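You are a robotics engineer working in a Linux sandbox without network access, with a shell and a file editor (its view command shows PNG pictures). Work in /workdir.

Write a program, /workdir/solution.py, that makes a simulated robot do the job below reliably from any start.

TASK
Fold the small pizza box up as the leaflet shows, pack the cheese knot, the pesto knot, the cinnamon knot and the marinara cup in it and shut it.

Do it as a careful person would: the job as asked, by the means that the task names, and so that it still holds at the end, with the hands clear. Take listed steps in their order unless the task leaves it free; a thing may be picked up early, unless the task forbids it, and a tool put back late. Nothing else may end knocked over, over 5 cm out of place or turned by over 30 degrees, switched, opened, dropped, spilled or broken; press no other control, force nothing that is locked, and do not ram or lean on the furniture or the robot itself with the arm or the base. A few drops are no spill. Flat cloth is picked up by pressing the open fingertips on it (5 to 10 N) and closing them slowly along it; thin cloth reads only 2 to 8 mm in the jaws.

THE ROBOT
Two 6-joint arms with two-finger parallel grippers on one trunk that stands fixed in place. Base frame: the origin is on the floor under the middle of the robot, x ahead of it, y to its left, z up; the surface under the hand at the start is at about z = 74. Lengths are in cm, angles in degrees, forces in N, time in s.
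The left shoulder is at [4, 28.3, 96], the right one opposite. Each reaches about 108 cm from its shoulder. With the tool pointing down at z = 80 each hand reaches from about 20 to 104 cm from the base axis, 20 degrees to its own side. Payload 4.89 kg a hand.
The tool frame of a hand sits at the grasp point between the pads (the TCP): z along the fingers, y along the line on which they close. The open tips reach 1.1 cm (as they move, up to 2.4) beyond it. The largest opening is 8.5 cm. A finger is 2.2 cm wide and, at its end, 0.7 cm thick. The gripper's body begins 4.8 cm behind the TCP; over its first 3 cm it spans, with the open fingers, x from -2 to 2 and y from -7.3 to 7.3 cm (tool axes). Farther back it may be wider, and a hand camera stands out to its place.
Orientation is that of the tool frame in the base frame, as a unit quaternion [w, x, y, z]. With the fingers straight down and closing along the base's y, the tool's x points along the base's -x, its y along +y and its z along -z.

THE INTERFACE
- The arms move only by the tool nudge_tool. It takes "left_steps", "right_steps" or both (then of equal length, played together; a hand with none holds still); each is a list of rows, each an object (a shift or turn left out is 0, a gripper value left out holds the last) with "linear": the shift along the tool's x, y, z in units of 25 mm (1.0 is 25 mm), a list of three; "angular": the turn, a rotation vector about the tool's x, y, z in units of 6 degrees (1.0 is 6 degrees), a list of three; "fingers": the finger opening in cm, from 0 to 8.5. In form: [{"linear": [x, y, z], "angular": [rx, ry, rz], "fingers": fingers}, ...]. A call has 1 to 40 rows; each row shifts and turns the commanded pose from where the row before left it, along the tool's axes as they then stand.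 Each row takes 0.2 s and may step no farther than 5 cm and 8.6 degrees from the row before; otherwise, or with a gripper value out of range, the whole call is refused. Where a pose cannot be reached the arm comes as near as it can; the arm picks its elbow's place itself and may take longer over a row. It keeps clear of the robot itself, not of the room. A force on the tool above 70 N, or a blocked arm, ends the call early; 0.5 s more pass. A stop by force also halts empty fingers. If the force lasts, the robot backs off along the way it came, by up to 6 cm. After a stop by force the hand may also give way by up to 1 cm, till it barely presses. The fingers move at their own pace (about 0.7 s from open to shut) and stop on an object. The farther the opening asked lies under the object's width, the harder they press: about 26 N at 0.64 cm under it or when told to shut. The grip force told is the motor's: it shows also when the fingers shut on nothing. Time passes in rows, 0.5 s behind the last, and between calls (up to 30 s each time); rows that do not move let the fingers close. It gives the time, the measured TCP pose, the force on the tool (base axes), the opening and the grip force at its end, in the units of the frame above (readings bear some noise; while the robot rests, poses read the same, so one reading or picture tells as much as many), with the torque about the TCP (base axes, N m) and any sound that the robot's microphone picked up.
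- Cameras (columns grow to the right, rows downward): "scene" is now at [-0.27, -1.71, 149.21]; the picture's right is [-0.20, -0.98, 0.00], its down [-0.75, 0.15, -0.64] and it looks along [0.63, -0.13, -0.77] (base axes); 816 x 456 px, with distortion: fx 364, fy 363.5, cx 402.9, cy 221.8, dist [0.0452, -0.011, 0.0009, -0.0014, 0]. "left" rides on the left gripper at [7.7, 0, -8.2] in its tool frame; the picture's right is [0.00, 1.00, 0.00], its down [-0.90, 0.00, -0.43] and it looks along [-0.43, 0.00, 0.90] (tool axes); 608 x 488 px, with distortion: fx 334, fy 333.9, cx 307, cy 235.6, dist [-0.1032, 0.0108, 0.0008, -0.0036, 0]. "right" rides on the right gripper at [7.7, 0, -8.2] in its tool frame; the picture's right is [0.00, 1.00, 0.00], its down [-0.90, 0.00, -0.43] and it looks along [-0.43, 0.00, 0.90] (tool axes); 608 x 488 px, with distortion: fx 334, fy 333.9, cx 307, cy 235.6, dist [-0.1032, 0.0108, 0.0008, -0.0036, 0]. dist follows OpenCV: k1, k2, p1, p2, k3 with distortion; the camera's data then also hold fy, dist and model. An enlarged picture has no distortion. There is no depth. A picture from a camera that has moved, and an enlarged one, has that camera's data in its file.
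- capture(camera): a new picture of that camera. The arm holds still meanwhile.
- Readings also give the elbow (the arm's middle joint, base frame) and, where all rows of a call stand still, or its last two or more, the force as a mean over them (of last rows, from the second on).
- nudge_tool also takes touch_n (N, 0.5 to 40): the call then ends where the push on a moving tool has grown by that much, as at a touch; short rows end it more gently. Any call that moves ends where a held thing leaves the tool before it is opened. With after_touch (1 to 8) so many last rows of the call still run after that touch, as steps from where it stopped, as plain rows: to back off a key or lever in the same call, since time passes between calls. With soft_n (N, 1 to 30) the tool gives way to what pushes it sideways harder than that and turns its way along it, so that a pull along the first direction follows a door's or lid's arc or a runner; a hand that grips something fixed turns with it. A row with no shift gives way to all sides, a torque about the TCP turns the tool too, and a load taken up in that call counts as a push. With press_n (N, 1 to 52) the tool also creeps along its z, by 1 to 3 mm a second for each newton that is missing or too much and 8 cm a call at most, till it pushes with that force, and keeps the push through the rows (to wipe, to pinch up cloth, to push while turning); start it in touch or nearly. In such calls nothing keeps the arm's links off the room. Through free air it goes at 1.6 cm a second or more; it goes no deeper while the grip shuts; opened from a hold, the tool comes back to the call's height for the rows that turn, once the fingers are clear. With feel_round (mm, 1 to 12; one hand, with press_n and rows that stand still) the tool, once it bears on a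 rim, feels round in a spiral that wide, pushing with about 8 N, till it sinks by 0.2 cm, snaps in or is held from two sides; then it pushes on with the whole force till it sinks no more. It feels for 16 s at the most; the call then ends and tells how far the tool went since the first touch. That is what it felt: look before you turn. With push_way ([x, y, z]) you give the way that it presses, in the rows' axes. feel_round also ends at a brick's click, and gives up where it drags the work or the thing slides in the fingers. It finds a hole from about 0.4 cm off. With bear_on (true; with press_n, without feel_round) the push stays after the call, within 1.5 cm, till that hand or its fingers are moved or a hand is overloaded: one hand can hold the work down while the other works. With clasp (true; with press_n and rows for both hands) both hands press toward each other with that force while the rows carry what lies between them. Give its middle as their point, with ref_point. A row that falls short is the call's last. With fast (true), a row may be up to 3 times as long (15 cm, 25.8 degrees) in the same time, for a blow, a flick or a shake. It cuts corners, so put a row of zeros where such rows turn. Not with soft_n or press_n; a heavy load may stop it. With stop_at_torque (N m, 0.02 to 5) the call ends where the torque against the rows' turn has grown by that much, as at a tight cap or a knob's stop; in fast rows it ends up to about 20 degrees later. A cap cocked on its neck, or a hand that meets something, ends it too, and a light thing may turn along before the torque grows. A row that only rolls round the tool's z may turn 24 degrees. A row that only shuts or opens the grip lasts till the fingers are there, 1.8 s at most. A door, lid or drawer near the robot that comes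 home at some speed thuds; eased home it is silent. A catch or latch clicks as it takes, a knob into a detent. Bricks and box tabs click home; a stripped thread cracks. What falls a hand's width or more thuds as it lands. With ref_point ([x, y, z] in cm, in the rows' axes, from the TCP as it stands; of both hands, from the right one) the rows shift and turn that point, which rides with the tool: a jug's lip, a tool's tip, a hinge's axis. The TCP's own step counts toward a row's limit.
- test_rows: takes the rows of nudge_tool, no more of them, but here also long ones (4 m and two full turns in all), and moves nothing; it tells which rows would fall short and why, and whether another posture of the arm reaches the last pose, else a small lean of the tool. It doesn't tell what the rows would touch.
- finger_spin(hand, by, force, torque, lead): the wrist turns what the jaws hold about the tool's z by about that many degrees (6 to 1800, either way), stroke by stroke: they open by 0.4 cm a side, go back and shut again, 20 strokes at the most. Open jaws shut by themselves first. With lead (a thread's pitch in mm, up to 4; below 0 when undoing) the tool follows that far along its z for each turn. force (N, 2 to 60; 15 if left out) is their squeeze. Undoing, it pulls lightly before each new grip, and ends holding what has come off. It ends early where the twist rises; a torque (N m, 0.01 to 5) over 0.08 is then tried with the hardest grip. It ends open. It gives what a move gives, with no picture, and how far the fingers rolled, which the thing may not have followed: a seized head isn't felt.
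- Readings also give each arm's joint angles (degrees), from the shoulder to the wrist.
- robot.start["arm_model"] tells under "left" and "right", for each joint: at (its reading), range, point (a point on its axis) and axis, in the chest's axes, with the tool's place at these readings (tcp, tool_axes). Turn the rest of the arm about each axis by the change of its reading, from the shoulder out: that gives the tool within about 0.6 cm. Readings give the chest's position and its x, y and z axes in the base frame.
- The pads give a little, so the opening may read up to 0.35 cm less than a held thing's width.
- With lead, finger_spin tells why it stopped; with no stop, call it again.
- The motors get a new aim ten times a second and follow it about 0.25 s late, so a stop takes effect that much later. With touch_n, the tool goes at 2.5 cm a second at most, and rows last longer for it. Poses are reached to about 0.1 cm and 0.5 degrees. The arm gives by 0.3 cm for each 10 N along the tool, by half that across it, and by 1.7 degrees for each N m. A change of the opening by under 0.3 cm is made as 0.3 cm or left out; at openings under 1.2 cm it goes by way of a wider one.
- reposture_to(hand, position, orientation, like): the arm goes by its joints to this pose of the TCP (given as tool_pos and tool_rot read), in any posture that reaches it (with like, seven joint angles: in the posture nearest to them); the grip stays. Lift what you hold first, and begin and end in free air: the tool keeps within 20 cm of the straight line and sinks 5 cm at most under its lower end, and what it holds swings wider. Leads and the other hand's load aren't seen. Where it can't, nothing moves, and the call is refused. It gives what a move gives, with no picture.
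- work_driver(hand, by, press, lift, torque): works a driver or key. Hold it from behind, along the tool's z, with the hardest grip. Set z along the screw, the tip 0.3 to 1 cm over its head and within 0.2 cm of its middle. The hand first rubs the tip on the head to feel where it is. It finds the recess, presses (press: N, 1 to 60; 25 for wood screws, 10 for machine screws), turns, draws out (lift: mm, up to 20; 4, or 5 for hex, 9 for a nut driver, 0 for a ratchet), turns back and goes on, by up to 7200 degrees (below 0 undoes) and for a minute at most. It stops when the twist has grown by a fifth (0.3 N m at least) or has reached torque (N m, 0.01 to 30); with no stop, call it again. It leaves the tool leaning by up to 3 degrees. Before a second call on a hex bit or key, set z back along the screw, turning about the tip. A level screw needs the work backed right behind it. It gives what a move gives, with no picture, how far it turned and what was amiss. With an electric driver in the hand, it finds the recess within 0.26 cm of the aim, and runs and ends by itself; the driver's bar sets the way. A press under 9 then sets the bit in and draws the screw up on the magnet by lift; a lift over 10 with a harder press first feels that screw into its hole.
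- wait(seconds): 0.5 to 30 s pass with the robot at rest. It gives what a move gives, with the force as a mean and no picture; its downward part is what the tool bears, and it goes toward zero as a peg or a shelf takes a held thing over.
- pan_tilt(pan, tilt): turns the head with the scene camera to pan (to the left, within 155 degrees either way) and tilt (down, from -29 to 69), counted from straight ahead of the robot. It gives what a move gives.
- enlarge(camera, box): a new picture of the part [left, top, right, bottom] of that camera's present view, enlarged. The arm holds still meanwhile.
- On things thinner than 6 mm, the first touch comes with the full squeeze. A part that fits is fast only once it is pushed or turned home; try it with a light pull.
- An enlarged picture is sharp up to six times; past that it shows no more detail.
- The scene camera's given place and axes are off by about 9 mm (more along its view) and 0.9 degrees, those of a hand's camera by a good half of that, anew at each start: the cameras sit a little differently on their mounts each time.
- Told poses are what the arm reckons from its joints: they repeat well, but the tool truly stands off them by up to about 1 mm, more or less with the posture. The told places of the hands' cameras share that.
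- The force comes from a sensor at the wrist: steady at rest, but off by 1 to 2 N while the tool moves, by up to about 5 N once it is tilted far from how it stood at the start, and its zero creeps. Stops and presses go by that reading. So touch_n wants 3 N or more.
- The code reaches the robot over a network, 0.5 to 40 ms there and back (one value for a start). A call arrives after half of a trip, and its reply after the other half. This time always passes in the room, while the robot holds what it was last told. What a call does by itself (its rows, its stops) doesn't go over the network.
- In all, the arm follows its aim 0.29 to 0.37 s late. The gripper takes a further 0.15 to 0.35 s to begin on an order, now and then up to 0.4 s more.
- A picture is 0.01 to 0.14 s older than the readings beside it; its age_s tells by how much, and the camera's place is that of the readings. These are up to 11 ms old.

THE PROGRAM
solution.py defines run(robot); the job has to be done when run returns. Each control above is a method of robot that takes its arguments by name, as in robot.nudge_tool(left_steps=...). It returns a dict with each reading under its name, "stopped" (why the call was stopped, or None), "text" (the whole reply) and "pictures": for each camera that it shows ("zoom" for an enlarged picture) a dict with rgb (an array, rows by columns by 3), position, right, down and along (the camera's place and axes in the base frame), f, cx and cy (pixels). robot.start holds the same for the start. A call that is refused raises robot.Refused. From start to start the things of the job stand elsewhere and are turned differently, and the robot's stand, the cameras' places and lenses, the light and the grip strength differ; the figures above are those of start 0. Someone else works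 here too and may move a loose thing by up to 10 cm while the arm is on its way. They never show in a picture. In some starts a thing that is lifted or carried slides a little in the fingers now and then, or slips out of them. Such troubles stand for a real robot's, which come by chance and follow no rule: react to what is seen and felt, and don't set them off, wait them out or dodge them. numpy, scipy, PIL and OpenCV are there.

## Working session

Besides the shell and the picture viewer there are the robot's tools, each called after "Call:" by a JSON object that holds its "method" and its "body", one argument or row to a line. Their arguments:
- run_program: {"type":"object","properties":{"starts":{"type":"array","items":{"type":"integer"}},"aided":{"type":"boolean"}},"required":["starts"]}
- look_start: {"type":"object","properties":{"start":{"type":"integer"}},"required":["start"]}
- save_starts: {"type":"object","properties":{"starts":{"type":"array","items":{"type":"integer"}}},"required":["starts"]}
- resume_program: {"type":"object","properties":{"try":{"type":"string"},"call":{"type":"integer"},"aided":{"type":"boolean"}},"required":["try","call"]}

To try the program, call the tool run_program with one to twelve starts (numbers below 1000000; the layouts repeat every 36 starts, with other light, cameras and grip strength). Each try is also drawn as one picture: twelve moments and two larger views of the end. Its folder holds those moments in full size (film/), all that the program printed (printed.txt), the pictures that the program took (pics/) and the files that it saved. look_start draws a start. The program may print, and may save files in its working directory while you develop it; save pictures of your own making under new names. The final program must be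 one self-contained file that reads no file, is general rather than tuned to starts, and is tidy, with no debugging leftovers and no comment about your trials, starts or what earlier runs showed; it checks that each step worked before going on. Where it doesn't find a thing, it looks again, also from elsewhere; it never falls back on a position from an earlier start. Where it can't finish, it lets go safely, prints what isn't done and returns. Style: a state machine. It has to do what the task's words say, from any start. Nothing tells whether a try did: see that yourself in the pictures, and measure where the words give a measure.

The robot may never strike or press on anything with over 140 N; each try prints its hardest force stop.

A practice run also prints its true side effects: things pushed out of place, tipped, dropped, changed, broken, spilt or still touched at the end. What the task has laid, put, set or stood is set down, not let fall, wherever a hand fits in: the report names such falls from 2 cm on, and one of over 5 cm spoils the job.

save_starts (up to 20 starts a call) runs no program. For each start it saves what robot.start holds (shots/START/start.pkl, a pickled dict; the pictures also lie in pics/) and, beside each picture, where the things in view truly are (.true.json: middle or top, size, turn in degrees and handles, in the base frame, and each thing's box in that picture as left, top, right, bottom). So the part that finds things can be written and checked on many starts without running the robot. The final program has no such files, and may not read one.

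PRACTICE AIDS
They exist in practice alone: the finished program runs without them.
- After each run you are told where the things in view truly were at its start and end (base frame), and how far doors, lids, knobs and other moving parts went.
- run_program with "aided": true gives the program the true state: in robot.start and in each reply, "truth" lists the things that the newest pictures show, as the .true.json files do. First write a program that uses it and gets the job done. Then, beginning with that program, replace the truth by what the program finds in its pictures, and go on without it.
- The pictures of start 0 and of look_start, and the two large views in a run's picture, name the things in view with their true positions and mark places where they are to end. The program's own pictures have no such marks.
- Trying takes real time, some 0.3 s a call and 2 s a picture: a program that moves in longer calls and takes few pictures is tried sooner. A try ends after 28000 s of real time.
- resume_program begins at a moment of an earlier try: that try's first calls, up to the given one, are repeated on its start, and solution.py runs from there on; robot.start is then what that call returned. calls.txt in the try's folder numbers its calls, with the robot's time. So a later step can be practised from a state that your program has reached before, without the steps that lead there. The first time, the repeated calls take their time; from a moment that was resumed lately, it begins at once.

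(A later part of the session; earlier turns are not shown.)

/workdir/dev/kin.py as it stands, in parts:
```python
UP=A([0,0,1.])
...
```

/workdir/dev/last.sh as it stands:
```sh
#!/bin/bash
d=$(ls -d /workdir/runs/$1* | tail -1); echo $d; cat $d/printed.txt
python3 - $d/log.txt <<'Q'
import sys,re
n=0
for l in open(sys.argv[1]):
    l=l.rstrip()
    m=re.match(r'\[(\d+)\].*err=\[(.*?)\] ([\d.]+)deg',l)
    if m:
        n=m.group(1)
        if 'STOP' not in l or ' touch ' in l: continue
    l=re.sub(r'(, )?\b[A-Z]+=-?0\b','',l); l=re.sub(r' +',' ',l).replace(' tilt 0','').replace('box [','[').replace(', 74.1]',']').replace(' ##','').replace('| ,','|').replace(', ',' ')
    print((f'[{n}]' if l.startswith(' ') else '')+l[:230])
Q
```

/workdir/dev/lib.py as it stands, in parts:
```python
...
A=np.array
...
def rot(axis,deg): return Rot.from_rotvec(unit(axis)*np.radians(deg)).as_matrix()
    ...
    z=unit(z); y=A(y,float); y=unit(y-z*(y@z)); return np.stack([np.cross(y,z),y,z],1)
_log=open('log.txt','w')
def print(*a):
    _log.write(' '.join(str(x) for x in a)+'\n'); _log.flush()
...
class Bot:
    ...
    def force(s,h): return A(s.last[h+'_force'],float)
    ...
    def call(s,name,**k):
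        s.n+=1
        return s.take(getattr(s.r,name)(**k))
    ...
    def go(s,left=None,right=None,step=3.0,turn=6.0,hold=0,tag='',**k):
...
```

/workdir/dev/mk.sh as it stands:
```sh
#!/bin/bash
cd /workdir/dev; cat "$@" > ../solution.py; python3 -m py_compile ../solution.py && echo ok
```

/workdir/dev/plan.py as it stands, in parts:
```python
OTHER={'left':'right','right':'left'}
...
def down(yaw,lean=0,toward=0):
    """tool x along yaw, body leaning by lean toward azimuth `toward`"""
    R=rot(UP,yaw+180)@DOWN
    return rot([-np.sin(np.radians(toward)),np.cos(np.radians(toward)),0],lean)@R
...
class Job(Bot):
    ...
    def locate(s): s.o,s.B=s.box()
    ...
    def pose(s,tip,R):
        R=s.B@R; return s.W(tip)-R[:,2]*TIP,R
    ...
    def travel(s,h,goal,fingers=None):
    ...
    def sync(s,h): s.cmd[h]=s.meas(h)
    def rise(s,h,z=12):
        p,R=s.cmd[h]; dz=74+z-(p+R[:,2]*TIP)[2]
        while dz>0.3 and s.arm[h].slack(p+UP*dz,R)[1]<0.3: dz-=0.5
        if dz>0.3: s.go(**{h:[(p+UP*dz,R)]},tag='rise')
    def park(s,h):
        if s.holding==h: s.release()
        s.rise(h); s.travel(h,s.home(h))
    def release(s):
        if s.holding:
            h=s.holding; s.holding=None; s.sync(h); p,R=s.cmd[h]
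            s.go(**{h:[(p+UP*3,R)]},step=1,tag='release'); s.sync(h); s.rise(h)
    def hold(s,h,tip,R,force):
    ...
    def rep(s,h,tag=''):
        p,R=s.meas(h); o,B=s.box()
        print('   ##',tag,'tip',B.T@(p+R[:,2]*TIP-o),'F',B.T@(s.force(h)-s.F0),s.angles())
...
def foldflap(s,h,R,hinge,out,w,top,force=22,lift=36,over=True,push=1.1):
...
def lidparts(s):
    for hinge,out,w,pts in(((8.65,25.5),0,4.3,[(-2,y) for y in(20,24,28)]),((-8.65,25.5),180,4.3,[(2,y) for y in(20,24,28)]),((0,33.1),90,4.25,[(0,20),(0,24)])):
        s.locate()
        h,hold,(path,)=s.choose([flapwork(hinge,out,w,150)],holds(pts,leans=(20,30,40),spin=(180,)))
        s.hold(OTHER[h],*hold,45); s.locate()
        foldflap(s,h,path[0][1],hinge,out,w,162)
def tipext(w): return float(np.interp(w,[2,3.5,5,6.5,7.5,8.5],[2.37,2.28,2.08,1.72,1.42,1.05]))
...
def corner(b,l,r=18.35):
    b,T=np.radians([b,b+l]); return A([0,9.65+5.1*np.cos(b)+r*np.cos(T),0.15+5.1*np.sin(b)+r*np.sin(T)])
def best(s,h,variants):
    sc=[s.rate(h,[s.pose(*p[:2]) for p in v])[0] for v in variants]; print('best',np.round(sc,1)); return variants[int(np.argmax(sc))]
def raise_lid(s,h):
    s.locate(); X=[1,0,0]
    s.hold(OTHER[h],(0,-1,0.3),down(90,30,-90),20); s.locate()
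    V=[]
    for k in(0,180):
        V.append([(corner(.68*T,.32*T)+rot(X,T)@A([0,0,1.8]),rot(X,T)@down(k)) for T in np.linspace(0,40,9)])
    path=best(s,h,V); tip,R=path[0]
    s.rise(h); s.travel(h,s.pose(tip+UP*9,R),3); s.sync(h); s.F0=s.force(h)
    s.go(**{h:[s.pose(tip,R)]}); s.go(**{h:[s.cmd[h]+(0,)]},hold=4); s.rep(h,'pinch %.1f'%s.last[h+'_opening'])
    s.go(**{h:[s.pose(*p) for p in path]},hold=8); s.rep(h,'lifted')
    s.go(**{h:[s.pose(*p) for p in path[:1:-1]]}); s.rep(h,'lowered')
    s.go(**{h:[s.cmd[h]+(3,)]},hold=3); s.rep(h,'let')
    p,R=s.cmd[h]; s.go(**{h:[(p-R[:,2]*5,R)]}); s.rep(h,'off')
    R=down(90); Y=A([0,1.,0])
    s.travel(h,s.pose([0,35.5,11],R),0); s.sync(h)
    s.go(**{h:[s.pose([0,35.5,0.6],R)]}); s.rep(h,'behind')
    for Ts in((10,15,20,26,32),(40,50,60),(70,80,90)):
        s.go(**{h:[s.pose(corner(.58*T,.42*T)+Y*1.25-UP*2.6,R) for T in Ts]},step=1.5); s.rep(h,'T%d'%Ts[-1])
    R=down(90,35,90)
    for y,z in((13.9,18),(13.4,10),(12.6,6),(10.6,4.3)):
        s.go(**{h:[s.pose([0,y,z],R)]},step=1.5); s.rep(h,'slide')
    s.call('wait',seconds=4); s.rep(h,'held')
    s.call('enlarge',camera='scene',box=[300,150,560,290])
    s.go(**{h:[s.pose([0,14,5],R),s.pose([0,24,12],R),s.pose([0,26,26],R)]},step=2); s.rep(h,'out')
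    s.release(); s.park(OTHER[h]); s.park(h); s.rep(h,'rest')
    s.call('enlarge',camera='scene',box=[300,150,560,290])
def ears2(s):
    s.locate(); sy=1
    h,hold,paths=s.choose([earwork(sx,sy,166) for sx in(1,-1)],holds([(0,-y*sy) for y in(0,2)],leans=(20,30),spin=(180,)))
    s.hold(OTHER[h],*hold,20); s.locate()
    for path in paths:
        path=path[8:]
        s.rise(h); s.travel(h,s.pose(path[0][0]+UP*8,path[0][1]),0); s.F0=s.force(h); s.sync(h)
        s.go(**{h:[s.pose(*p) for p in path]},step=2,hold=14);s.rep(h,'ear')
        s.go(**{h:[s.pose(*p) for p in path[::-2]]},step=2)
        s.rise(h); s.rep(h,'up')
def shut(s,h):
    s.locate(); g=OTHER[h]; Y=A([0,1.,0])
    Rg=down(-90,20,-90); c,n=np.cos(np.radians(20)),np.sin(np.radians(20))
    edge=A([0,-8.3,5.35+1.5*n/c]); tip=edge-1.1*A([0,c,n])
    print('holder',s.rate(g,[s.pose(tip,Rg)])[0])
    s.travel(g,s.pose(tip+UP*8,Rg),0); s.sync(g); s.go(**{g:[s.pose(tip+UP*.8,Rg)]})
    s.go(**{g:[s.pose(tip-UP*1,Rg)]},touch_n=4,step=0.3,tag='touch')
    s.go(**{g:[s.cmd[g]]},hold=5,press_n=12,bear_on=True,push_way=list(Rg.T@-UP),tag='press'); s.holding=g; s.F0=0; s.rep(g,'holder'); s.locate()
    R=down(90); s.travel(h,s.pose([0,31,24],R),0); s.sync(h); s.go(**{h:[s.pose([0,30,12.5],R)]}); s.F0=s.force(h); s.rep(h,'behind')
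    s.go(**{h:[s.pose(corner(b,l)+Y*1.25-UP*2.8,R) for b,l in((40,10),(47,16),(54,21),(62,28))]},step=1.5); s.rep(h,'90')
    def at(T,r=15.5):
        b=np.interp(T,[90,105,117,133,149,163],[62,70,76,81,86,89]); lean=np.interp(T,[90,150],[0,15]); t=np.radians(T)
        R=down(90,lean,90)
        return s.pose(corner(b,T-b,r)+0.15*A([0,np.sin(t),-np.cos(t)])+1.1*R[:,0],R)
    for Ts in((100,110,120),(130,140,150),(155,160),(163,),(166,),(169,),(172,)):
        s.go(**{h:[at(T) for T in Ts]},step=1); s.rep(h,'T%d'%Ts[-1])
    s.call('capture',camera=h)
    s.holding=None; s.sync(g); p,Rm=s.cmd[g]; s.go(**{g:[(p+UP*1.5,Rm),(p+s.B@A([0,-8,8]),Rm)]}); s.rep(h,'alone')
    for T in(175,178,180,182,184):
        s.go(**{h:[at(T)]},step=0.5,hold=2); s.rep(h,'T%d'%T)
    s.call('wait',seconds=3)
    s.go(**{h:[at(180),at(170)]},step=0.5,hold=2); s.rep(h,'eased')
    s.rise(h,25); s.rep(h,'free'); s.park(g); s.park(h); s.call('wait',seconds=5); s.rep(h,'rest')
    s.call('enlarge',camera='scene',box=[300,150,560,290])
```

Call:
{"method": "resume_program", "body": {
  "try": "033_start13",
  "call": 221,
  "aided": true
}}

```text
start 13: the program ran to its end; ended at 703 s after 15 calls; force stops 0; side effects: none; picture: runs/034_start13/film.png
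truly, at the start (base frame, cm): small pizza box middle [72.6, -3.1, 74.1], turned -162.0 degrees; cheese knot middle [60.9, 28.3, 75.7], turned 111.0 degrees; small pizza box inside top [72.7, -3.3, 74.3], turned -162.0 degrees; pesto knot middle [57.9, 36.1, 75.7], turned 161.0 degrees; cinnamon knot middle [53.1, 25.3, 75.7], turned -149.0 degrees; marinara cup middle [50.0, 33.1, 75.7], turned 111.0 degrees; small pizza box right side middle [61.5, -6.7, 74.1], turned to 0.0 degrees (shut 90.0, open 0.0); order tray middle [55.5, 30.7, 74.6], turned 111.0 degrees; small pizza box right front ear middle [57.8, 5.0, 74.1], turned to -0.0 degrees (shut 90.0, open 0.0); small pizza box right back ear middle [65.2, -18.3, 74.1], turned to 0.0 degrees (shut 90.0, open 0.0); small pizza box front wall middle [68.9, 8.5, 74.1], turned to -0.0 degrees (shut 90.0, open 0.0); small pizza box wall top middle [68.1, 11.3, 74.1], turned to -0.0 degrees (shut 90.0, open 0.0); small pizza box back wall middle [76.3, -14.8, 74.1], turned to -0.0 degrees (shut 90.0, open 0.0); small pizza box inner wall middle [67.2, 14.0, 74.1], turned to 0.0 degrees (shut 90.0, open 0.0); small pizza box right lid wing middle [69.8, -29.5, 74.1], turned to 0.0 degrees (shut 90.0, open 0.0); small pizza box left side middle [83.8, 0.4, 74.1], turned to -0.0 degrees (shut 90.0, open 0.0)
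truly, at the end (base frame, cm): small pizza box middle [62.4, 6.8, 74.1], turned -142.0 degrees; cheese knot middle [60.9, 28.3, 75.7], turned 111.0 degrees; small pizza box inside top [62.5, 6.7, 74.3], turned -142.0 degrees; pesto knot middle [57.9, 36.1, 75.7], turned 161.0 degrees; cinnamon knot middle [53.1, 25.3, 75.7], turned -149.0 degrees; marinara cup middle [50.0, 33.1, 75.7], turned 111.0 degrees; small pizza box lid flap middle [58.6, 11.7, 87.3], turned to 91.5 degrees (shut 90.0, open 0.0); small pizza box wall top middle [56.6, 14.2, 79.2], turned to 92.6 degrees (shut 90.0, open 0.0); small pizza box front wall middle [56.4, 14.5, 76.7], turned to 89.5 degrees (shut 90.0, open 0.0); small pizza box lid middle [63.9, 4.8, 84.2], turned to 64.1 degrees (shut 90.0, open 0.0); order tray middle [55.5, 30.7, 74.6], turned 111.0 degrees; small pizza box right lid wing middle [56.4, 0.7, 82.7], turned to 96.0 degrees (shut 90.0, open 0.0); small pizza box left lid wing middle [69.9, 11.2, 82.7], turned to 91.1 degrees (shut 90.0, open 0.0); small pizza box left side middle [69.6, 12.4, 76.7], turned to 89.9 degrees (shut 90.0, open 0.0); small pizza box right side middle [55.1, 1.2, 76.7], turned to 90.1 degrees (shut 90.0, open 0.0); small pizza box back wall middle [68.5, -1.1, 76.7], turned to 83.2 degrees (shut 90.0, open 0.0)
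truly, parts that move: small pizza box right side turns from 90 (shut) to 0 (open) degrees: 0 at the start, 0 to 90.1 on the way, 90.1 at the end; small pizza box right front ear turns from 90 (shut) to 0 (open) degrees: -0 at the start, -0 to -0 on the way, -0 at the end; small pizza box right back ear turns from 90 (shut) to 0 (open) degrees: 0 at the start, 0 to 93.6 on the way, 93.6 at the end; small pizza box front wall turns from 90 (shut) to 0 (open) degrees: -0 at the start, -0 to 90.1 on the way, 89.5 at the end; small pizza box wall top turns from 90 (shut) to 0 (open) degrees: -0 at the start, -0 to 92.7 on the way, 92.6 at the end; small pizza box back wall turns from 90 (shut) to 0 (open) degrees: -0 at the start, -0 to 90.6 on the way, 83.2 at the end; small pizza box inner wall turns from 90 (shut) to 0 (open) degrees: 0 at the start, 0 to 86.6 on the way, 86.6 at the end; small pizza box right lid wing turns from 90 (shut) to 0 (open) degrees: 0 at the start, 0 to 96.5 on the way, 96 at the end
```

```bash
cd /workdir; dev/last.sh 034 | sed -E 's/ (LFE|RFE|IW|FW|WT|LBE|RBE)=[0-9]+//g'
```

```text
/workdir/runs/034_start13
[0] start tip [ 0.03 -4.5 5.18] F [ 3.6 -0.71 14.5 ] [62.2 6.9] -143.0 | BW=91 LLW=92 LS=90 L=92 LF=92 RLW=96 RS=90
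waited 15 20.27018976211548
[2] free tip [ 0.01 -4.48 12.53] F [-0.4 -0.2 -0.2] [62.2 6.9] -143.0 | LLW=92 LS=90 L=70 LF=92 RLW=96 RS=90
[('lid' 70.0) ('lid flap' 91.6)]
[3] down tip [ 0.01 -4.51 5.14] F [ 6.74 -1.7 24.7 ] [62.2 6.9] -143.0 | BW=88 LLW=91 LS=90 L=94 LF=92 RLW=96 RS=90
waited 15 19.27508234977722
[5] free tip [-0.01 -4.54 12.5 ] F [-0.4 -0.19 -0.2 ] [62.3 6.9] -142.0 | LLW=91 LS=90 L=70 LF=92 RLW=96 RS=90
[('lid' 70.2) ('lid flap' 91.5)]
[6] down tip [-0.03 -4.58 5.14] F [ 6.93 -1.36 24.4 ] [62.3 6.9] -142.0 | BW=88 LLW=91 LS=90 L=94 LF=91 RLW=96 RS=90
waited 30 43.191824197769165
[8] free tip [-0.07 -4.61 12.51] F [-0.42 -0.05 -0.1 ] [62.3 6.8] -142.0 | LLW=91 LS=90 L=70 LF=92 RLW=96 RS=90
[('lid' 70.2) ('lid flap' 91.5)]
[9] down tip [-0.07 -4.63 5.14] F [ 6.93 -1.36 24.7 ] [62.3 6.8] -142.0 | BW=88 LLW=91 LS=90 L=94 LF=91 RLW=96 RS=90
waited 30 45.37506437301636
[11] free tip [ 0.04 -4.71 12.49] F [-0.63 -0.65 -0.4 ] [62.4 6.8] -142.0 | LLW=91 LS=90 L=70 LF=92 RLW=96 RS=90
[('lid' 70.4) ('lid flap' 91.5)]
[12] down tip [ 0.03 -4.73 5.15] F [ 6.85 -1.8 24.8 ] [62.4 6.8] -142.0 | BW=88 LLW=91 LS=90 L=94 LF=91 RLW=96 RS=90
[13] free tip [ 0.03 -4.71 22.52] F [-0.88 0.18 -0.4 ] [62.4 6.8] -142.0 | LLW=91 LS=90 L=64 LF=92 RLW=96 RS=90
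```

```bash
cd /workdir/dev; sed -n '106,111p' ../runs/030_start13/calls.txt
python3 - <<'Q'
s=open('plan.py').read()
s=s.replace("foldflap(s,h,path[0][1],hinge,out,w,162)","foldflap(s,h,path[0][1],hinge,out,w,159 if out==90 else 126)")
s=s.replace("    s.call('wait',seconds=3)\n","")
s=s.replace("for T in(175,178,180,182,184):","for T in(176,181):")
s=s.replace("(130,140,150),(155,160),(163,),(166,),(169,),(172,))","(125,130),(135,140),(145,150),(155,160),(166,),(172,))")
open('plan.py','w').write(s)
Q
cat > e9.py <<'Q'

def run(robot):
    s=Job(robot); s.locate(); t0=time.time(); s.F0=A([0,0,0.])
    ears2(s); lidparts(s); raise_lid(s,'right'); shut(s,'right')
Q
./mk.sh lib.py kin.py plan.py e9.py
```

```text
106 272.4 s nudge_tool
107 275.0 s nudge_tool
108 277.1 s nudge_tool
109 278.3 s nudge_tool
110 281.5 s nudge_tool
111 282.9 s nudge_tool
ok
```

Call:
{"method": "resume_program", "body": {
  "try": "030_start13",
  "call": 109,
  "aided": true
}}

```text
start 13: the program ran to its end; ended at 558 s after 116 calls; force stops 2, the hardest at 80 N; side effects: none; picture: runs/035_start13/film.png
truly, at the start (base frame, cm): small pizza box middle [72.6, -3.1, 74.1], turned -162.0 degrees; cheese knot middle [60.9, 28.3, 75.7], turned 111.0 degrees; small pizza box inside top [72.7, -3.3, 74.3], turned -162.0 degrees; pesto knot middle [57.9, 36.1, 75.7], turned 161.0 degrees; cinnamon knot middle [53.1, 25.3, 75.7], turned -149.0 degrees; marinara cup middle [50.0, 33.1, 75.7], turned 111.0 degrees; small pizza box right side middle [61.5, -6.7, 74.1], turned to 0.0 degrees (shut 90.0, open 0.0); order tray middle [55.5, 30.7, 74.6], turned 111.0 degrees; small pizza box right front ear middle [57.8, 5.0, 74.1], turned to -0.0 degrees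 (shut 90.0, open 0.0); small pizza box right back ear middle [65.2, -18.3, 74.1], turned to 0.0 degrees (shut 90.0, open 0.0); small pizza box front wall middle [68.9, 8.5, 74.1], turned to -0.0 degrees (shut 90.0, open 0.0); small pizza box wall top middle [68.1, 11.3, 74.1], turned to -0.0 degrees (shut 90.0, open 0.0); small pizza box back wall middle [76.3, -14.8, 74.1], turned to -0.0 degrees (shut 90.0, open 0.0); small pizza box inner wall middle [67.2, 14.0, 74.1], turned to 0.0 degrees (shut 90.0, open 0.0); small pizza box right lid wing middle [69.8, -29.5, 74.1], turned to 0.0 degrees (shut 90.0, open 0.0); small pizza box left side middle [83.8, 0.4, 74.1], turned to -0.0 degrees (shut 90.0, open 0.0)
truly, at the end (base frame, cm): small pizza box middle [61.5, 8.7, 74.1], turned -141.0 degrees; cheese knot middle [60.9, 28.3, 75.7], turned 111.0 degrees; small pizza box inside top [61.6, 8.6, 74.3], turned -141.0 degrees; pesto knot middle [57.9, 36.1, 75.7], turned 161.0 degrees; cinnamon knot middle [53.1, 25.3, 75.7], turned -149.0 degrees; marinara cup middle [50.0, 33.1, 75.7], turned 111.0 degrees; small pizza box wall top middle [53.5, 18.6, 78.5], turned to 54.2 degrees (shut 90.0, open 0.0); small pizza box inner wall middle [55.0, 16.6, 79.5], turned to 57.1 degrees (shut 90.0, open 0.0); order tray middle [55.5, 30.7, 74.6], turned 111.0 degrees; small pizza box front wall middle [54.4, 17.4, 76.2], turned to 52.1 degrees (shut 90.0, open 0.0); small pizza box left front ear middle [60.4, 20.2, 76.9], turned to 85.6 degrees (shut 90.0, open 0.0); small pizza box right lid wing middle [60.3, -6.7, 87.5], turned to 16.6 degrees (shut 90.0, open 0.0); small pizza box right front ear middle [50.6, 12.0, 76.9], turned to 87.4 degrees (shut 90.0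, open 0.0); small pizza box lid flap middle [66.9, 2.1, 96.0], turned to 91.2 degrees (shut 90.0, open 0.0); small pizza box left side middle [68.7, 14.6, 76.7], turned to 86.1 degrees (shut 90.0, open 0.0)
truly, parts that move: small pizza box right side turns from 90 (shut) to 0 (open) degrees: 0 at the start, 0 to 90.1 on the way, 86.1 at the end; small pizza box right front ear turns from 90 (shut) to 0 (open) degrees: -0 at the start, -0 to 95.5 on the way, 87.4 at the end; small pizza box right back ear turns from 90 (shut) to 0 (open) degrees: 0 at the start, 0 to 164.6 on the way, 93.4 at the end; small pizza box front wall turns from 90 (shut) to 0 (open) degrees: -0 at the start, -0 to 90.8 on the way, 52.1 at the end; small pizza box wall top turns from 90 (shut) to 0 (open) degrees: -0 at the start, -0 to 97.3 on the way, 54.2 at the end; small pizza box back wall turns from 90 (shut) to 0 (open) degrees: -0 at the start, -0.2 to 87.3 on the way, 37.5 at the end; small pizza box inner wall turns from 90 (shut) to 0 (open) degrees: 0 at the start, 0 to 107.1 on the way, 57.1 at the end; small pizza box right lid wing turns from 90 (shut) to 0 (open) degrees: 0 at the start, -6.3 to 128.2 on the way, 16.6 at the end
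```

```bash
cd /workdir; dev/last.sh 035 | sed -E 's/ (LFE|RFE|IW|FW|WT|LBE|RBE)=[0-9]+//g' | grep -vE ' (table|push|off|behind|slide|choose|let|lowered) '
```

```text
/workdir/runs/035_start13
choose 1.1405174960233224 right hold (0 -2 0.3) z [ 0.25 0.43 -0.87] x [0.43 0.75 0.5 ] work [(array([ 0. 0. -1.]) array([-1. 0. 0.])) (array([ 0. 0. -1.]) array([0. 1. 0.]))]
[6] ear tip [6.91 5.95 2.23] F [-0.6 0.2 -0.7] [62.1 7.0] -143.0 | LS=90 RS=90
[8] up tip [ 6.77 12.46 12.07] F [ 0.08 -0.06 -0.3 ] [62.1 7.0] -143.0 | LS=90 RS=90
[11] ear tip [-7.02 5.87 2.24] F [ 0.82 -0.24 -0.2 ] [62.1 7.0] -143.0 | LS=90 RS=90
[13] up tip [-6.64 12.54 11.98] F [ 0.02 -0.14 -0.4 ] [62.1 7.0] -143.0 | LS=90 RS=90
choose 1.3117179233607252 right hold (-2 20 0.3) z [ 0.32 0.56 -0.77] x [0.38 0.66 0.64] work [(array([ 0. 0. -1.]) array([ 1. -0. 0.]))]
[25] lift tip [13.62 25.5 2.09] F [20.96 3.93 6.1 ] [62.3 7.1 74.2] -142.0 | LS=90 RLW=33 RS=90
[27] over tip [ 8.18 25.46 2.41] F [6.49 0.51 0.6 ] [62.3 7.0 74.2] -142.0 | LS=90 RLW=128 RS=90
[27] over tip [ 8.14 25.46 2.42] F [5.63 0.55 0.5 ] [62.3 7.0 74.2] -142.0 | LS=90 RLW=128 RS=90
[29] back tip [12.2 25.45 4.02] F [ 0.25 -0.33 -0.4 ] [62.3 7.0 74.2] -142.0 | LS=90 RLW=74 RS=90
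choose -0.4159556801586064 right hold (2 20 0.3) z [ 0.32 0.56 -0.77] x [0.38 0.66 0.64] work [(array([ 0. 0. -1.]) array([-1. 0. 0.]))]
[41] lift tip [-13.2 25.46 2.87] F [-16.13 4.02 6.2 ] [62.1 6.8 74.2] -143.0 | LLW=41 LS=90 RLW=74 RS=90
[43] over tip [-8.18 25.49 2.86] F [-4.94 -0.41 0.5 ] [62.1 6.8 74.2] -143.0 | LLW=126 LS=90 RLW=74 RS=90
[43] over tip [-8.09 25.43 2.85] F [-4.32 -0.25 0.6 ] [62.2 6.8 74.2] -143.0 | LLW=126 LS=90 RLW=74 RS=90
[45] back tip [-12.18 25.4 4.3 ] F [ 0.64 -0.48 -0.2 ] [62.2 6.8 74.2] -143.0 | LLW=72 LS=90 RLW=74 RS=90
choose 0.5586805640388899 right hold (0 20 0.3) z [ 0. 0.64 -0.77] x [0. 0.77 0.64] work [(array([ 0. 0. -1.]) array([0. 1. 0.]))]
[57] lift tip [ 0.04 37.39 2.87] F [ 2.26 15.45 7.4 ] [62.2 6.9 74.2] -143.0 | LLW=72 LS=90 LF=41 RLW=74 RS=90
[59] over tip [ 0.03 31.41 1.54] F [-0.32 1.74 2.8 ] [62.2 6.9 74.2] -143.0 | LLW=72 LS=90 LF=156 RLW=74 RS=90
[59] over tip [ 0.03 31.4 1.49] F [-1.8 1.1 2.5] [62.2 6.9 74.2] -143.0 | LLW=72 LS=90 LF=157 RLW=74 RS=90
[61] back tip [ 0.01 36.72 4.2 ] F [-0.56 -0.08 -0.2 ] [62.2 6.9 74.2] -143.0 | LLW=72 LS=90 LF=91 RLW=74 RS=90
best [7.9 3.3]
[71] pinch 0.3 tip [-0.05 33.01 2.05] F [ 0.69 -3.4 0.5 ] [62.3 6.9] -143.0 | LS=90 LF=90 RS=90
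[72] lifted tip [-0.09 26.94 15.77] F [-1.57 -4.08 -4.2 ] [62.3 6.8] -143.0 | LS=90 L=11 LF=90 RS=90
[78] T32 tip [ 0. 31.75 9.21] F [1.5 9.14 3.7 ] [62.3 6.9] -143.0 | LS=90 L=12 LF=91 RS=90
[79] T60 tip [-0.03 24.38 16.3 ] F [ 0.26 0.68 -0.7 ] [62.2 7.0] -143.0 | LS=90 L=28 LF=91 RS=90
[80] T90 tip [-0.06 14.06 19.96] F [0.44 0.42 0. ] [62.2 7.0] -143.0 | LS=90 L=38 LF=91 RS=90
[84] held tip [-0.08 10.86 4.66] F [1.53 2.86 9.1 ] [62.2 7.0] -143.0 | BW=87 LS=90 L=18 RS=90
[87] out tip [ 0.02 26.1 25.99] F [ 0.16 -0.62 -0.7 ] [62.3 7.0] -143.0 | LS=90 LF=91 RS=90
[91] rest tip [38.4 22.25 31.55] F [ 0.16 -0.12 -0.1 ] [62.2 7.0] -143.0 | LF=91 RLW=73
holder 9
[96] holder tip [-0.01 -9.33 5.4 ] F [ 1.01 -3.14 11.7 ] [62.2 7.0] -143.0 | LS=90 RS=90
[99] 90 tip [-0.04 13.31 20.26] F [ 0.3 -0.1 -0.2] [62.2 7.0] -143.0 | LLW=72 LS=90 L=22 LF=91 RLW=73
[100] T120 tip [-0.01 4.25 18.55] F [ 0.18 0.24 -0.2 ] [62.2 7.0 74.2] -143.0 | LLW=72 LS=90 L=28 LF=91 RLW=73
[101] T130 tip [ 0. 1.75 17.07] F [0.56 0.58 0.2 ] [62.2 7.0 74.2] -143.0 | LLW=72 LS=90 L=37 LF=91 RLW=73
[102] T140 tip [-0.02 0.3 16.48] F [ 7.4 16.94 27.7 ] [62.2 7.0 74.4] -142.0 tilt 2 | LLW=69 LS=89 L=41 LF=91 RLW=70
[103] t=530.6 right p=[62.48 6.96 92.85] err=[ 1.29 -1.39 3.73] 1.3deg F=[ 1.2 -3.2 4. ] op=0.0 gf=13.1 STOP stopped in row 4 (right hand): the force on the tool passed its limit
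[103] ['stops so far: 1 the hardest at 78 N']
[103] T150 tip [ 0.01 -0.21 16.56] F [1.62 3.05 4.2 ] [62.3 7.3 74.6] -142.0 tilt 3 | LLW=64 LS=89 L=41 LF=91 RLW=65
[104] t=532.4 right p=[62.36 7.62 91.97] err=[ 1.99 -1.81 5.28] 1.9deg F=[ 0.6 -1.2 2.3] op=0.0 gf=18.6 STOP stopped in row 7 (right hand): the force on the tool passed its limit
[104] ['stops so far: 2 the hardest at 80 N']
[104] T160 tip [ 0.02 0.43 15.68] F [0.88 1.09 2.5 ] [61.8 8.5] -141.0 | LLW=57 LS=88 L=42 LF=91 RLW=58
[105] ['stops so far: 2 the hardest at 80 N']
[105] T166 tip [ 0.39 -2.67 9.05] F [-1.14 2.08 3.1 ] [61.8 8.5] -141.0 | LLW=9 L=69 LF=119 RLW=9 RS=84
[106] ['stops so far: 2 the hardest at 80 N']
[106] T172 tip [ 0.39 -2.93 8.15] F [ 2.15 3.92 18.6 ] [61.8 8.5] -141.0 | LLW=4 L=73 LF=123 RLW=4 RS=84
[108] ['stops so far: 2 the hardest at 80 N']
[108] alone tip [ 0.38 -3.02 7.45] F [-0.71 1.35 4.6 ] [61.7 8.5] -141.0 | LS=85 L=77 LF=132 RS=85
[109] ['stops so far: 2 the hardest at 80 N']
[109] T176 tip [ 0.37 -3.1 6.75] F [ 3.14 0.54 12.7 ] [61.7 8.5] -141.0 | LLW=-4 LS=85 L=80 LF=138 RLW=-4 RS=85
[110] ['stops so far: 2 the hardest at 80 N']
[110] T181 tip [ 0.4 -3.11 6.41] F [ 9.06 -0.26 33.1 ] [61.7 8.5] -141.0 | LLW=-6 LS=86 L=82 LF=137 RLW=-6 RS=86
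[111] ['stops so far: 2 the hardest at 80 N']
[111] eased tip [ 0.38 -2.72 7.78] F [0.43 0.68 2.2 ] [61.6 8.6] -141.0 | LLW=1 LS=86 L=77 LF=119 RLW=1 RS=86
[112] ['stops so far: 2 the hardest at 80 N']
[112] free tip [ 0.35 -2.64 24.98] F [ 0.51 -0.16 -0.5 ] [61.5 8.7] -141.0 | LLW=16 LS=86 L=46 LF=91 RLW=17
[113] ['stops so far: 2 the hardest at 80 N']
[114] ['stops so far: 2 the hardest at 80 N']
[114] rest tip [39.71 22.78 31.6 ] F [ 0.26 -0.47 0.2 ] [61.5 8.7] -141.0 | LS=86 LF=91 RLW=17
```

```bash
cd /workdir/dev; python3 - <<'Q'
s=open('plan.py').read()
s=s.replace("159 if out==90 else 126)","124 if out==90 else 160)")
s=s[:s.index("def raise_lid")]+s[s.index("def ears2"):s.index("def shut")]
s+='''
def raise_lid(s,h):
    s.locate(); X=[1,0,0]
    s.hold(OTHER[h],(0,-1,0.3),down(90,30,-90),20); s.locate()
    V=[]
    for k in(0,180):
        V.append([(corner(.62*T,.38*T)+rot(X,min(T,.62*T))@A([0,0,1.8]),rot(X,.62*T)@down(k)) for T in np.linspace(0,65,14)])
    path=best(s,h,V); tip,R=path[0]
    s.rise(h); s.travel(h,s.pose(tip+[0,.7,9],R),4.5); s.sync(h); s.F0=s.force(h)
    s.go(**{h:[s.pose(tip+[0,.7,0],R)]}); s.go(**{h:[s.pose(tip,R)+(0,)]},hold=4); s.rep(h,'pinch %.1f'%s.last[h+'_opening'])
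    s.go(**{h:[s.pose(*p) for p in path]},hold=3); s.rep(h,'lifted')
    s.go(**{h:[s.pose(*p) for p in path[:4:-1]]}); s.rep(h,'lowered')
    s.go(**{h:[s.cmd[h]+(4,)]},hold=3); s.rep(h,'let')
    p,R=s.cmd[h]; s.go(**{h:[(p-R[:,2]*5,R)]}); s.rep(h,'off')
    R=down(90); Y=A([0,1.,0])
    s.travel(h,s.pose([0,35.5,17],R),0); s.sync(h)
    s.go(**{h:[s.pose([0,35.5,3.5],R)]}); s.rep(h,'behind')
    for Ts in((17,24,32),(40,50,60),(70,80,90)):
        s.go(**{h:[s.pose(corner(.58*T,.42*T)+Y*1.25-UP*2.9,R) for T in Ts]},step=1.5); s.rep(h,'T%d'%Ts[-1])
    R=down(90,35,90)
    s.go(**{h:[s.pose([0,y,z],R) for y,z in((13.9,18),(13.4,10),(12.6,6),(10.6,4.5))]},step=1.5,hold=5); s.rep(h,'held')
    s.go(**{h:[s.pose([0,14,5],R),s.pose([0,24,12],R),s.pose([0,26,26],R)]},step=2); s.rep(h,'out')
    s.release(); s.park(OTHER[h]); s.park(h); s.rep(h,'rest')
def shut(s,h):
    s.locate(); g=OTHER[h]; Y=A([0,1.,0])
    Rg=down(-90,25,-90); c,n=np.cos(np.radians(25)),np.sin(np.radians(25))
    tip=A([0,-9.3,5.6]); edge=lambda y,z:s.pose(A([0,y-1.1*c,z-1.1*n]),Rg)
    s.travel(g,s.pose(tip+UP*8,Rg),0); s.sync(g); s.go(**{g:[s.pose(tip+UP*.8,Rg)]})
    s.go(**{g:[s.pose(tip-UP*1,Rg)]},touch_n=4,step=0.3,tag='touch'); s.F0=0; s.rep(g,'holder'); s.locate()
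    R=down(90); s.travel(h,s.pose([0,31,24],R),0); s.sync(h); s.go(**{h:[s.pose([0,30,12.5],R)]}); s.F0=s.force(h); s.rep(h,'behind')
    s.go(**{h:[s.pose(corner(b,l)+Y*1.25-UP*2.8,R) for b,l in((40,10),(47,16),(56,19),(66,24))]},step=1.5); s.rep(h,'90')
    def at(T,r=None):
        b=np.interp(T,[90,105,120,130],[66,78,88,90]); lean=np.interp(T,[90,130],[0,20]); t=np.radians(T)
        r=r or np.interp(T,[100,150],[15.5,9.5]); R=down(90,lean,90)
        return s.pose(corner(b,T-b,r)+0.15*A([0,np.sin(t),-np.cos(t)])+1.1*R[:,0]*np.clip((180-lean-T)/4+.0,-1,1)*-1*-1,R)
    s.go(**{h:[at(T) for T in(100,110,120,128)]},step=1); s.rep(h,'T128')
    s.go(**{g:[edge(-8.6,7.5),edge(-12.3,8.0)]}); s.rep(g,'ready')
    for Ts in((135,140),(145,150),(155,160,164)):
        s.go(**{h:[at(T) for T in Ts]},step=1); s.rep(h,'T%d'%Ts[-1])
    for y in(-9.5,-8.5,-7.6):
        s.go(**{g:[edge(y,8.0)]},step=0.7); s.rep(g,'tuck')
    s.go(**{h:[at(T) for T in(166,168,170,172)],g:[edge(-7.6-.15*k,8-.38*k) for k in(1,2,3,4)]}); s.rep(h,'T172')
    s.go(**{g:[edge(-11,7),edge(-16,14)]}); s.rep(h,'alone')
    s.go(**{h:[at(180),at(185)]},step=0.4,hold=4); s.rep(h,'home')
    s.go(**{h:[at(165)]},step=0.5,hold=2); s.rep(h,'eased')
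    s.rise(h,25); s.rep(h,'free'); s.park(g); s.park(h); s.call('wait',seconds=10); s.rep(h,'rest')
    s.call('enlarge',camera='scene',box=[300,150,560,290]); s.rep(h,'rest')
'''
s=s.replace("*np.clip((180-lean-T)/4+.0,-1,1)*-1*-1","*np.clip((180-lean-T)/4,-1,1)")
open('plan.py','w').write(s)
Q
python3 - <<'Q'
import numpy as np
exec(open('/workdir/dev/lib.py').read().replace("open('log.txt','w')","open('/dev/stdout','w')")); exec(open('/workdir/dev/kin.py').read()); exec(open('/workdir/dev/plan.py').read())
print(down(90,20,90)); print(down(-90,25,-90))
Q
./mk.sh lib.py kin.py plan.py e9.py
```

```text
ok
0.    1.   -0.  ]
 [ 0.94 -0.   -0.34]
 [-0.34  0.   -0.94]]
[[-0.   -1.   -0.  ]
 [-0.91  0.    0.42]
 [-0.42  0.   -0.91]]
```

Call:
{"method": "resume_program", "body": {
  "try": "030_start13",
  "call": 109,
  "aided": true
}}

```text
start 13: the program ran to its end; ended at 557 s after 109 calls; force stops 0; side effects: none; picture: runs/036_start13/film.png
truly, at the start (base frame, cm): small pizza box middle [72.6, -3.1, 74.1], turned -162.0 degrees; cheese knot middle [60.9, 28.3, 75.7], turned 111.0 degrees; small pizza box inside top [72.7, -3.3, 74.3], turned -162.0 degrees; pesto knot middle [57.9, 36.1, 75.7], turned 161.0 degrees; cinnamon knot middle [53.1, 25.3, 75.7], turned -149.0 degrees; marinara cup middle [50.0, 33.1, 75.7], turned 111.0 degrees; small pizza box right side middle [61.5, -6.7, 74.1], turned to 0.0 degrees (shut 90.0, open 0.0); order tray middle [55.5, 30.7, 74.6], turned 111.0 degrees; small pizza box right front ear middle [57.8, 5.0, 74.1], turned to -0.0 degrees (shut 90.0, open 0.0); small pizza box right back ear middle [65.2, -18.3, 74.1], turned to 0.0 degrees (shut 90.0, open 0.0); small pizza box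 front wall middle [68.9, 8.5, 74.1], turned to -0.0 degrees (shut 90.0, open 0.0); small pizza box wall top middle [68.1, 11.3, 74.1], turned to -0.0 degrees (shut 90.0, open 0.0); small pizza box back wall middle [76.3, -14.8, 74.1], turned to -0.0 degrees (shut 90.0, open 0.0); small pizza box inner wall middle [67.2, 14.0, 74.1], turned to 0.0 degrees (shut 90.0, open 0.0); small pizza box right lid wing middle [69.8, -29.5, 74.1], turned to 0.0 degrees (shut 90.0, open 0.0); small pizza box left side middle [83.8, 0.4, 74.1], turned to -0.0 degrees (shut 90.0, open 0.0)
truly, at the end (base frame, cm): small pizza box middle [62.3, 6.8, 74.1], turned -142.0 degrees; cheese knot middle [60.9, 28.3, 75.7], turned 111.0 degrees; small pizza box inside top [62.4, 6.7, 74.3], turned -142.0 degrees; pesto knot middle [57.9, 36.1, 75.7], turned 161.0 degrees; cinnamon knot middle [53.1, 25.3, 75.7], turned -149.0 degrees; marinara cup middle [50.0, 33.1, 75.7], turned 111.0 degrees; order tray middle [55.5, 30.7, 74.6], turned 111.0 degrees; small pizza box wall top middle [56.6, 14.2, 79.2], turned to 92.7 degrees (shut 90.0, open 0.0); small pizza box front wall middle [56.4, 14.5, 76.7], turned to 89.5 degrees (shut 90.0, open 0.0); small pizza box inner wall middle [56.8, 13.9, 76.7], turned to 86.5 degrees (shut 90.0, open 0.0); small pizza box right front ear middle [51.6, 10.4, 76.7], turned to 89.6 degrees (shut 90.0, open 0.0); small pizza box right lid wing middle [69.2, -16.2, 81.5], turned to 93.8 degrees (shut 90.0, open 0.0)
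truly, parts that move: small pizza box right side turns from 90 (shut) to 0 (open) degrees: 0 at the start, 0 to 90.1 on the way, 90.1 at the end; small pizza box right front ear turns from 90 (shut) to 0 (open) degrees: -0 at the start, -0 to 89.6 on the way, 89.6 at the end; small pizza box right back ear turns from 90 (shut) to 0 (open) degrees: 0 at the start, 0 to 164.3 on the way, 93.2 at the end; small pizza box front wall turns from 90 (shut) to 0 (open) degrees: -0 at the start, -0 to 89.5 on the way, 89.5 at the end; small pizza box wall top turns from 90 (shut) to 0 (open) degrees: -0 at the start, -0 to 92.7 on the way, 92.7 at the end; small pizza box back wall turns from 90 (shut) to 0 (open) degrees: -0 at the start, -0.1 to 88.5 on the way, 23.4 at the end; small pizza box inner wall turns from 90 (shut) to 0 (open) degrees: 0 at the start, 0 to 86.5 on the way, 86.5 at the end; small pizza box right lid wing turns from 90 (shut) to 0 (open) degrees: 0 at the start, 0 to 161.7 on the way, 93.8 at the end
```

```bash
cd /workdir; ls runs/036* >/dev/null && dev/last.sh 036 | sed -E 's/ (LFE|RFE|IW|FW|WT|LBE|RBE|LS|RS)=[0-9]+//g' | grep -vE ' (table|push|choose|ear|up|over|lift) ' | tail -n +6
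```

```text
choose -0.374937859042592 right hold (2 20 0.3) z [ 0.32 0.56 -0.77] x [0.38 0.66 0.64] work [(array([ 0. 0. -1.]) array([-1. 0. 0.]))]
[42] off tip [-15.05 25.17 0.14] F [0.12 0.16 0.2 ] [62.1 6.8 74.2] -143.0 | LLW=15 RLW=94
[45] back tip [-12.32 25.43 4.35] F [ 0.6 -0.2 -0.4] [62.1 6.8 74.2] -143.0 | LLW=91 RLW=94
choose 0.558680564038857 right hold (0 20 0.3) z [ 0. 0.64 -0.77] x [0. 0.77 0.64] work [(array([ 0. 0. -1.]) array([0. 1. 0.]))]
[58] off tip [ 0.04 39.02 0.15] F [-0.02 0.14 0.2 ] [62.2 6.8 74.2] -143.0 | LLW=91 LF=16 RLW=94
[61] back tip [-0. 36.72 4.26] F [ 0.14 -0.48 0. ] [62.2 6.8 74.2] -143.0 | LLW=91 LF=68 RLW=94
best [7.6 1.6]
[71] pinch 0.3 tip [ 0.05 33.03 2. ] F [-0.68 0.26 0.6 ] [62.2 6.8] -143.0 | LLW=91 LF=90 RLW=94
[72] lifted tip [ 0.46 20.1 21.64] F [1.59 0.41 1.5 ] [62.3 6.8] -142.0 | L=14 LF=68
[73] lowered tip [ 0.51 30.64 11.05] F [-2.96 0.92 0.9 ] [62.3 6.8] -142.0 | L=2 LF=83 RLW=94
[74] let tip [ 0.62 30.55 11.04] F [-0.03 -0.36 -0.1 ] [62.3 6.8] -142.0 | L=-1 LF=68
[75] off tip [ 0.59 29.24 15.86] F [ 0.07 -0.56 -0.5 ] [62.3 6.8] -142.0 | BW=13 LF=68
[77] behind tip [ 0.62 35.39 3.58] F [0.06 0.08 0.2 ] [62.3 6.8] -142.0 | L=-1 LF=68
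[78] T32 tip [ 0.49 31.79 9.03] F [ 1.67 12.53 6. ] [62.2 6.8] -142.0 | L=7 LF=80
[79] T60 tip [ 0.4 24.24 16.12] F [0.68 0.87 0. ] [62.2 6.8] -142.0 | L=10 LF=68 RLW=94
[80] T90 tip [ 0.24 14. 19.71] F [0.43 0.55 0.2 ] [62.2 6.8] -142.0 | LLW=91 L=12 LF=68 RLW=94
[81] held tip [ 0.11 10.71 4.67] F [0.42 2.97 2.4 ] [62.2 6.8] -142.0 | BW=88 L=1
[82] out tip [ 0.51 26.08 26.1 ] F [-0.4 -0.19 -0.5 ] [62.2 6.8] -142.0 | BW=27 LF=68
[86] rest tip [38.69 21.66 31.67] F [-0.38 0.17 0. ] [62.2 6.8] -142.0 | LF=68 RLW=94
[89] holder tip [-0.09 -9.34 5.5 ] F [-1.34 -1.23 0.2 ] [62.2 6.8] -142.0 | BW=27
[91] behind tip [ 0.04 29.99 12.59] F [0. 0. 0.] [62.2 6.8] -142.0 | LLW=91 L=-2 LF=68 RLW=94
[92] 90 tip [ 0.17 12.97 20.46] F [-0.44 0.09 -0.3 ] [62.3 6.8] -142.0 | LLW=91 L=-2 RLW=94
[93] T128 tip [ 0.11 3.35 14.64] F [-0.05 0.42 -0.3 ] [62.3 6.8] -142.0 | BW=23
[94] ready tip [ 0.1 -13.29 7.52] F [-0.86 -1.1 -0.6 ] [62.3 6.8] -142.0 | BW=23
[95] T140 tip [ 0.12 2.57 11.97] F [-0.42 -0.05 -0.6 ] [62.3 6.8] -142.0 | BW=23
[96] T150 tip [0.13 2.43 9.84] F [ 0.06 0.08 -0.1 ] [62.3 6.8] -142.0 | BW=23
[97] T164 tip [ 0.05 -0.52 8.46] F [-0.22 0.04 -0.5 ] [62.3 6.8] -142.0 | BW=23
[98] tuck tip [ 0.11 -10.54 7.51] F [-0.23 -1.6 -1.2 ] [62.3 6.8] -142.0 | BW=23
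[99] tuck tip [ 0.12 -9.5 7.52] F [-0.74 -0.95 -0.9 ] [62.3 6.8] -142.0 | BW=23
[100] tuck tip [ 0.13 -8.6 7.5 ] F [-0.64 -1.15 -0.6 ] [62.3 6.8] -142.0 | BW=23
[101] T172 tip [ 0.11 -0.84 7.22] F [-0.02 0.14 -0.2 ] [62.3 6.8] -142.0 | BW=23
[102] alone tip [ 0.1 -0.85 7.22] F [-0.22 0.04 -0.2 ] [62.3 6.8] -142.0 | BW=23
[103] home tip [ 0.07 -0.92 5.01] F [-0.3 0.11 -0.6 ] [62.3 6.8] -142.0 | BW=23
[104] eased tip [ 0.08 -0.56 8.34] F [-0.24 0.18 -0.3 ] [62.3 6.8] -142.0 | BW=23
[105] free tip [ 0.14 -0.51 25.12] F [-0.22 0.04 -0.4 ] [62.3 6.8] -142.0 | BW=23
[107] rest tip [38.8 21.45 31.75] F [ 0.03 -0.28 -0.1 ] [62.3 6.8] -142.0 | RLW=94
[107] rest tip [38.8 21.45 31.75] F [ 0.03 -0.28 -0.1 ] [62.3 6.8] -142.0 | RLW=94
```

```bash
cd /workdir/dev; sed -n '193,197p' ../runs/036_start13/calls.txt; python3 - <<'Q'
s=open('plan.py').read()
a=s.index("    R=down(90); s.travel(h,s.pose([0,31,24],R),0)"); b=s.index("    def at(T,r=None):")
s=s[:a]+'''    s.go(**{g:[(s.cmd[g][0]-UP*.5,s.cmd[g][1])]}); s.rep(g,'holder')
    R=down(90); s.travel(h,s.pose([0,35.5,22],R),0); s.sync(h); s.go(**{h:[s.pose([0,35.5,0.6],R)]}); s.F0=s.force(h); s.rep(h,'behind')
    def arc(T):
        c=corner(T,0); return s.pose(c+Y*1.25-UP*min(c[2]-.5,np.interp(T,[10,45,90],[3.5,2.8,3.8])),R)
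    for Ts in((9,14,20,26,32),(40,50,60),(70,80,90)):
        s.go(**{h:[arc(T) for T in Ts]},step=1.5); s.rep(h,'T%d'%Ts[-1])
'''+s[b:]
s=s.replace("b=np.interp(T,[90,105,120,130],[66,78,88,90]);","b=90;")
open('plan.py','w').write(s)
Q
cat > e9.py <<'Q'

def run(robot):
    s=Job(robot); s.locate(); t0=time.time(); s.F0=A([0,0,0.])
    shut(s,'right')
Q
./mk.sh lib.py kin.py plan.py e9.py
```

```text
193 492.9 s nudge_tool
194 497.4 s nudge_tool
195 502.3 s nudge_tool
196 504.5 s nudge_tool
197 505.8 s nudge_tool
ok
```

Call:
{"method": "resume_program", "body": {
  "try": "036_start13",
  "call": 195,
  "aided": true
}}

```text
start 13: the program ran to its end; ended at 562 s after 26 calls; force stops 0; side effects: none; picture: runs/037_start13/film.png
truly, at the start (base frame, cm): small pizza box middle [72.6, -3.1, 74.1], turned -162.0 degrees; cheese knot middle [60.9, 28.3, 75.7], turned 111.0 degrees; small pizza box inside top [72.7, -3.3, 74.3], turned -162.0 degrees; pesto knot middle [57.9, 36.1, 75.7], turned 161.0 degrees; cinnamon knot middle [53.1, 25.3, 75.7], turned -149.0 degrees; marinara cup middle [50.0, 33.1, 75.7], turned 111.0 degrees; small pizza box right side middle [61.5, -6.7, 74.1], turned to 0.0 degrees (shut 90.0, open 0.0); order tray middle [55.5, 30.7, 74.6], turned 111.0 degrees; small pizza box right front ear middle [57.8, 5.0, 74.1], turned to -0.0 degrees (shut 90.0, open 0.0); small pizza box right back ear middle [65.2, -18.3, 74.1], turned to 0.0 degrees (shut 90.0, open 0.0); small pizza box front wall middle [68.9, 8.5, 74.1], turned to -0.0 degrees (shut 90.0, open 0.0); small pizza box wall top middle [68.1, 11.3, 74.1], turned to -0.0 degrees (shut 90.0, open 0.0); small pizza box back wall middle [76.3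, -14.8, 74.1], turned to -0.0 degrees (shut 90.0, open 0.0); small pizza box inner wall middle [67.2, 14.0, 74.1], turned to 0.0 degrees (shut 90.0, open 0.0); small pizza box right lid wing middle [69.8, -29.5, 74.1], turned to 0.0 degrees (shut 90.0, open 0.0); small pizza box left side middle [83.8, 0.4, 74.1], turned to -0.0 degrees (shut 90.0, open 0.0)
truly, at the end (base frame, cm): small pizza box middle [60.7, 8.9, 74.2], turned -142.0 degrees; cheese knot middle [60.9, 28.3, 75.7], turned 111.0 degrees; small pizza box inside top [60.8, 8.7, 74.3], turned -142.0 degrees; pesto knot middle [57.9, 36.1, 75.7], turned 161.0 degrees; cinnamon knot middle [53.1, 25.3, 75.7], turned -149.0 degrees; marinara cup middle [50.0, 33.1, 75.7], turned 111.0 degrees; small pizza box wall top middle [54.9, 16.3, 79.2], turned to 92.6 degrees (shut 90.0, open 0.0); order tray middle [55.5, 30.7, 74.6], turned 111.0 degrees; small pizza box front wall middle [54.7, 16.5, 76.7], turned to 89.5 degrees (shut 90.0, open 0.0); small pizza box inner wall middle [55.2, 16.0, 76.7], turned to 86.6 degrees (shut 90.0, open 0.0); small pizza box lid flap middle [55.4, 15.6, 76.5], turned to 85.3 degrees (shut 90.0, open 0.0); small pizza box right front ear middle [50.0, 12.5, 76.7], turned to 89.6 degrees (shut 90.0, open 0.0); small pizza box lid middle [61.1, 8.3, 78.9], turned to 94.4 degrees (shut 90.0, open 0.0); small pizza box left side middle [67.9, 14.5, 76.7], turned to 89.9 degrees (shut 90.0, open 0.0); small pizza box left lid wing middle [67.8, 13.8, 76.9], turned to 90.4 degrees (shut 90.0, open 0.0); small pizza box right side middle [53.4, 3.3, 76.7], turned to 90.1 degrees (shut 90.0, open 0.0)
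truly, parts that move: small pizza box right side turns from 90 (shut) to 0 (open) degrees: 0 at the start, 0 to 90.1 on the way, 90.1 at the end; small pizza box right front ear turns from 90 (shut) to 0 (open) degrees: -0 at the start, -0 to 89.6 on the way, 89.6 at the end; small pizza box right back ear turns from 90 (shut) to 0 (open) degrees: 0 at the start, 0 to 164.3 on the way, 89.5 at the end; small pizza box front wall turns from 90 (shut) to 0 (open) degrees: -0 at the start, -0 to 89.5 on the way, 89.5 at the end; small pizza box wall top turns from 90 (shut) to 0 (open) degrees: -0 at the start, -0 to 92.7 on the way, 92.6 at the end; small pizza box back wall turns from 90 (shut) to 0 (open) degrees: -0 at the start, -0.1 to 90.6 on the way, 87.7 at the end; small pizza box inner wall turns from 90 (shut) to 0 (open) degrees: 0 at the start, 0 to 86.6 on the way, 86.6 at the end; small pizza box right lid wing turns from 90 (shut) to 0 (open) degrees: 0 at the start, 0 to 161.7 on the way, 93.2 at the end
```

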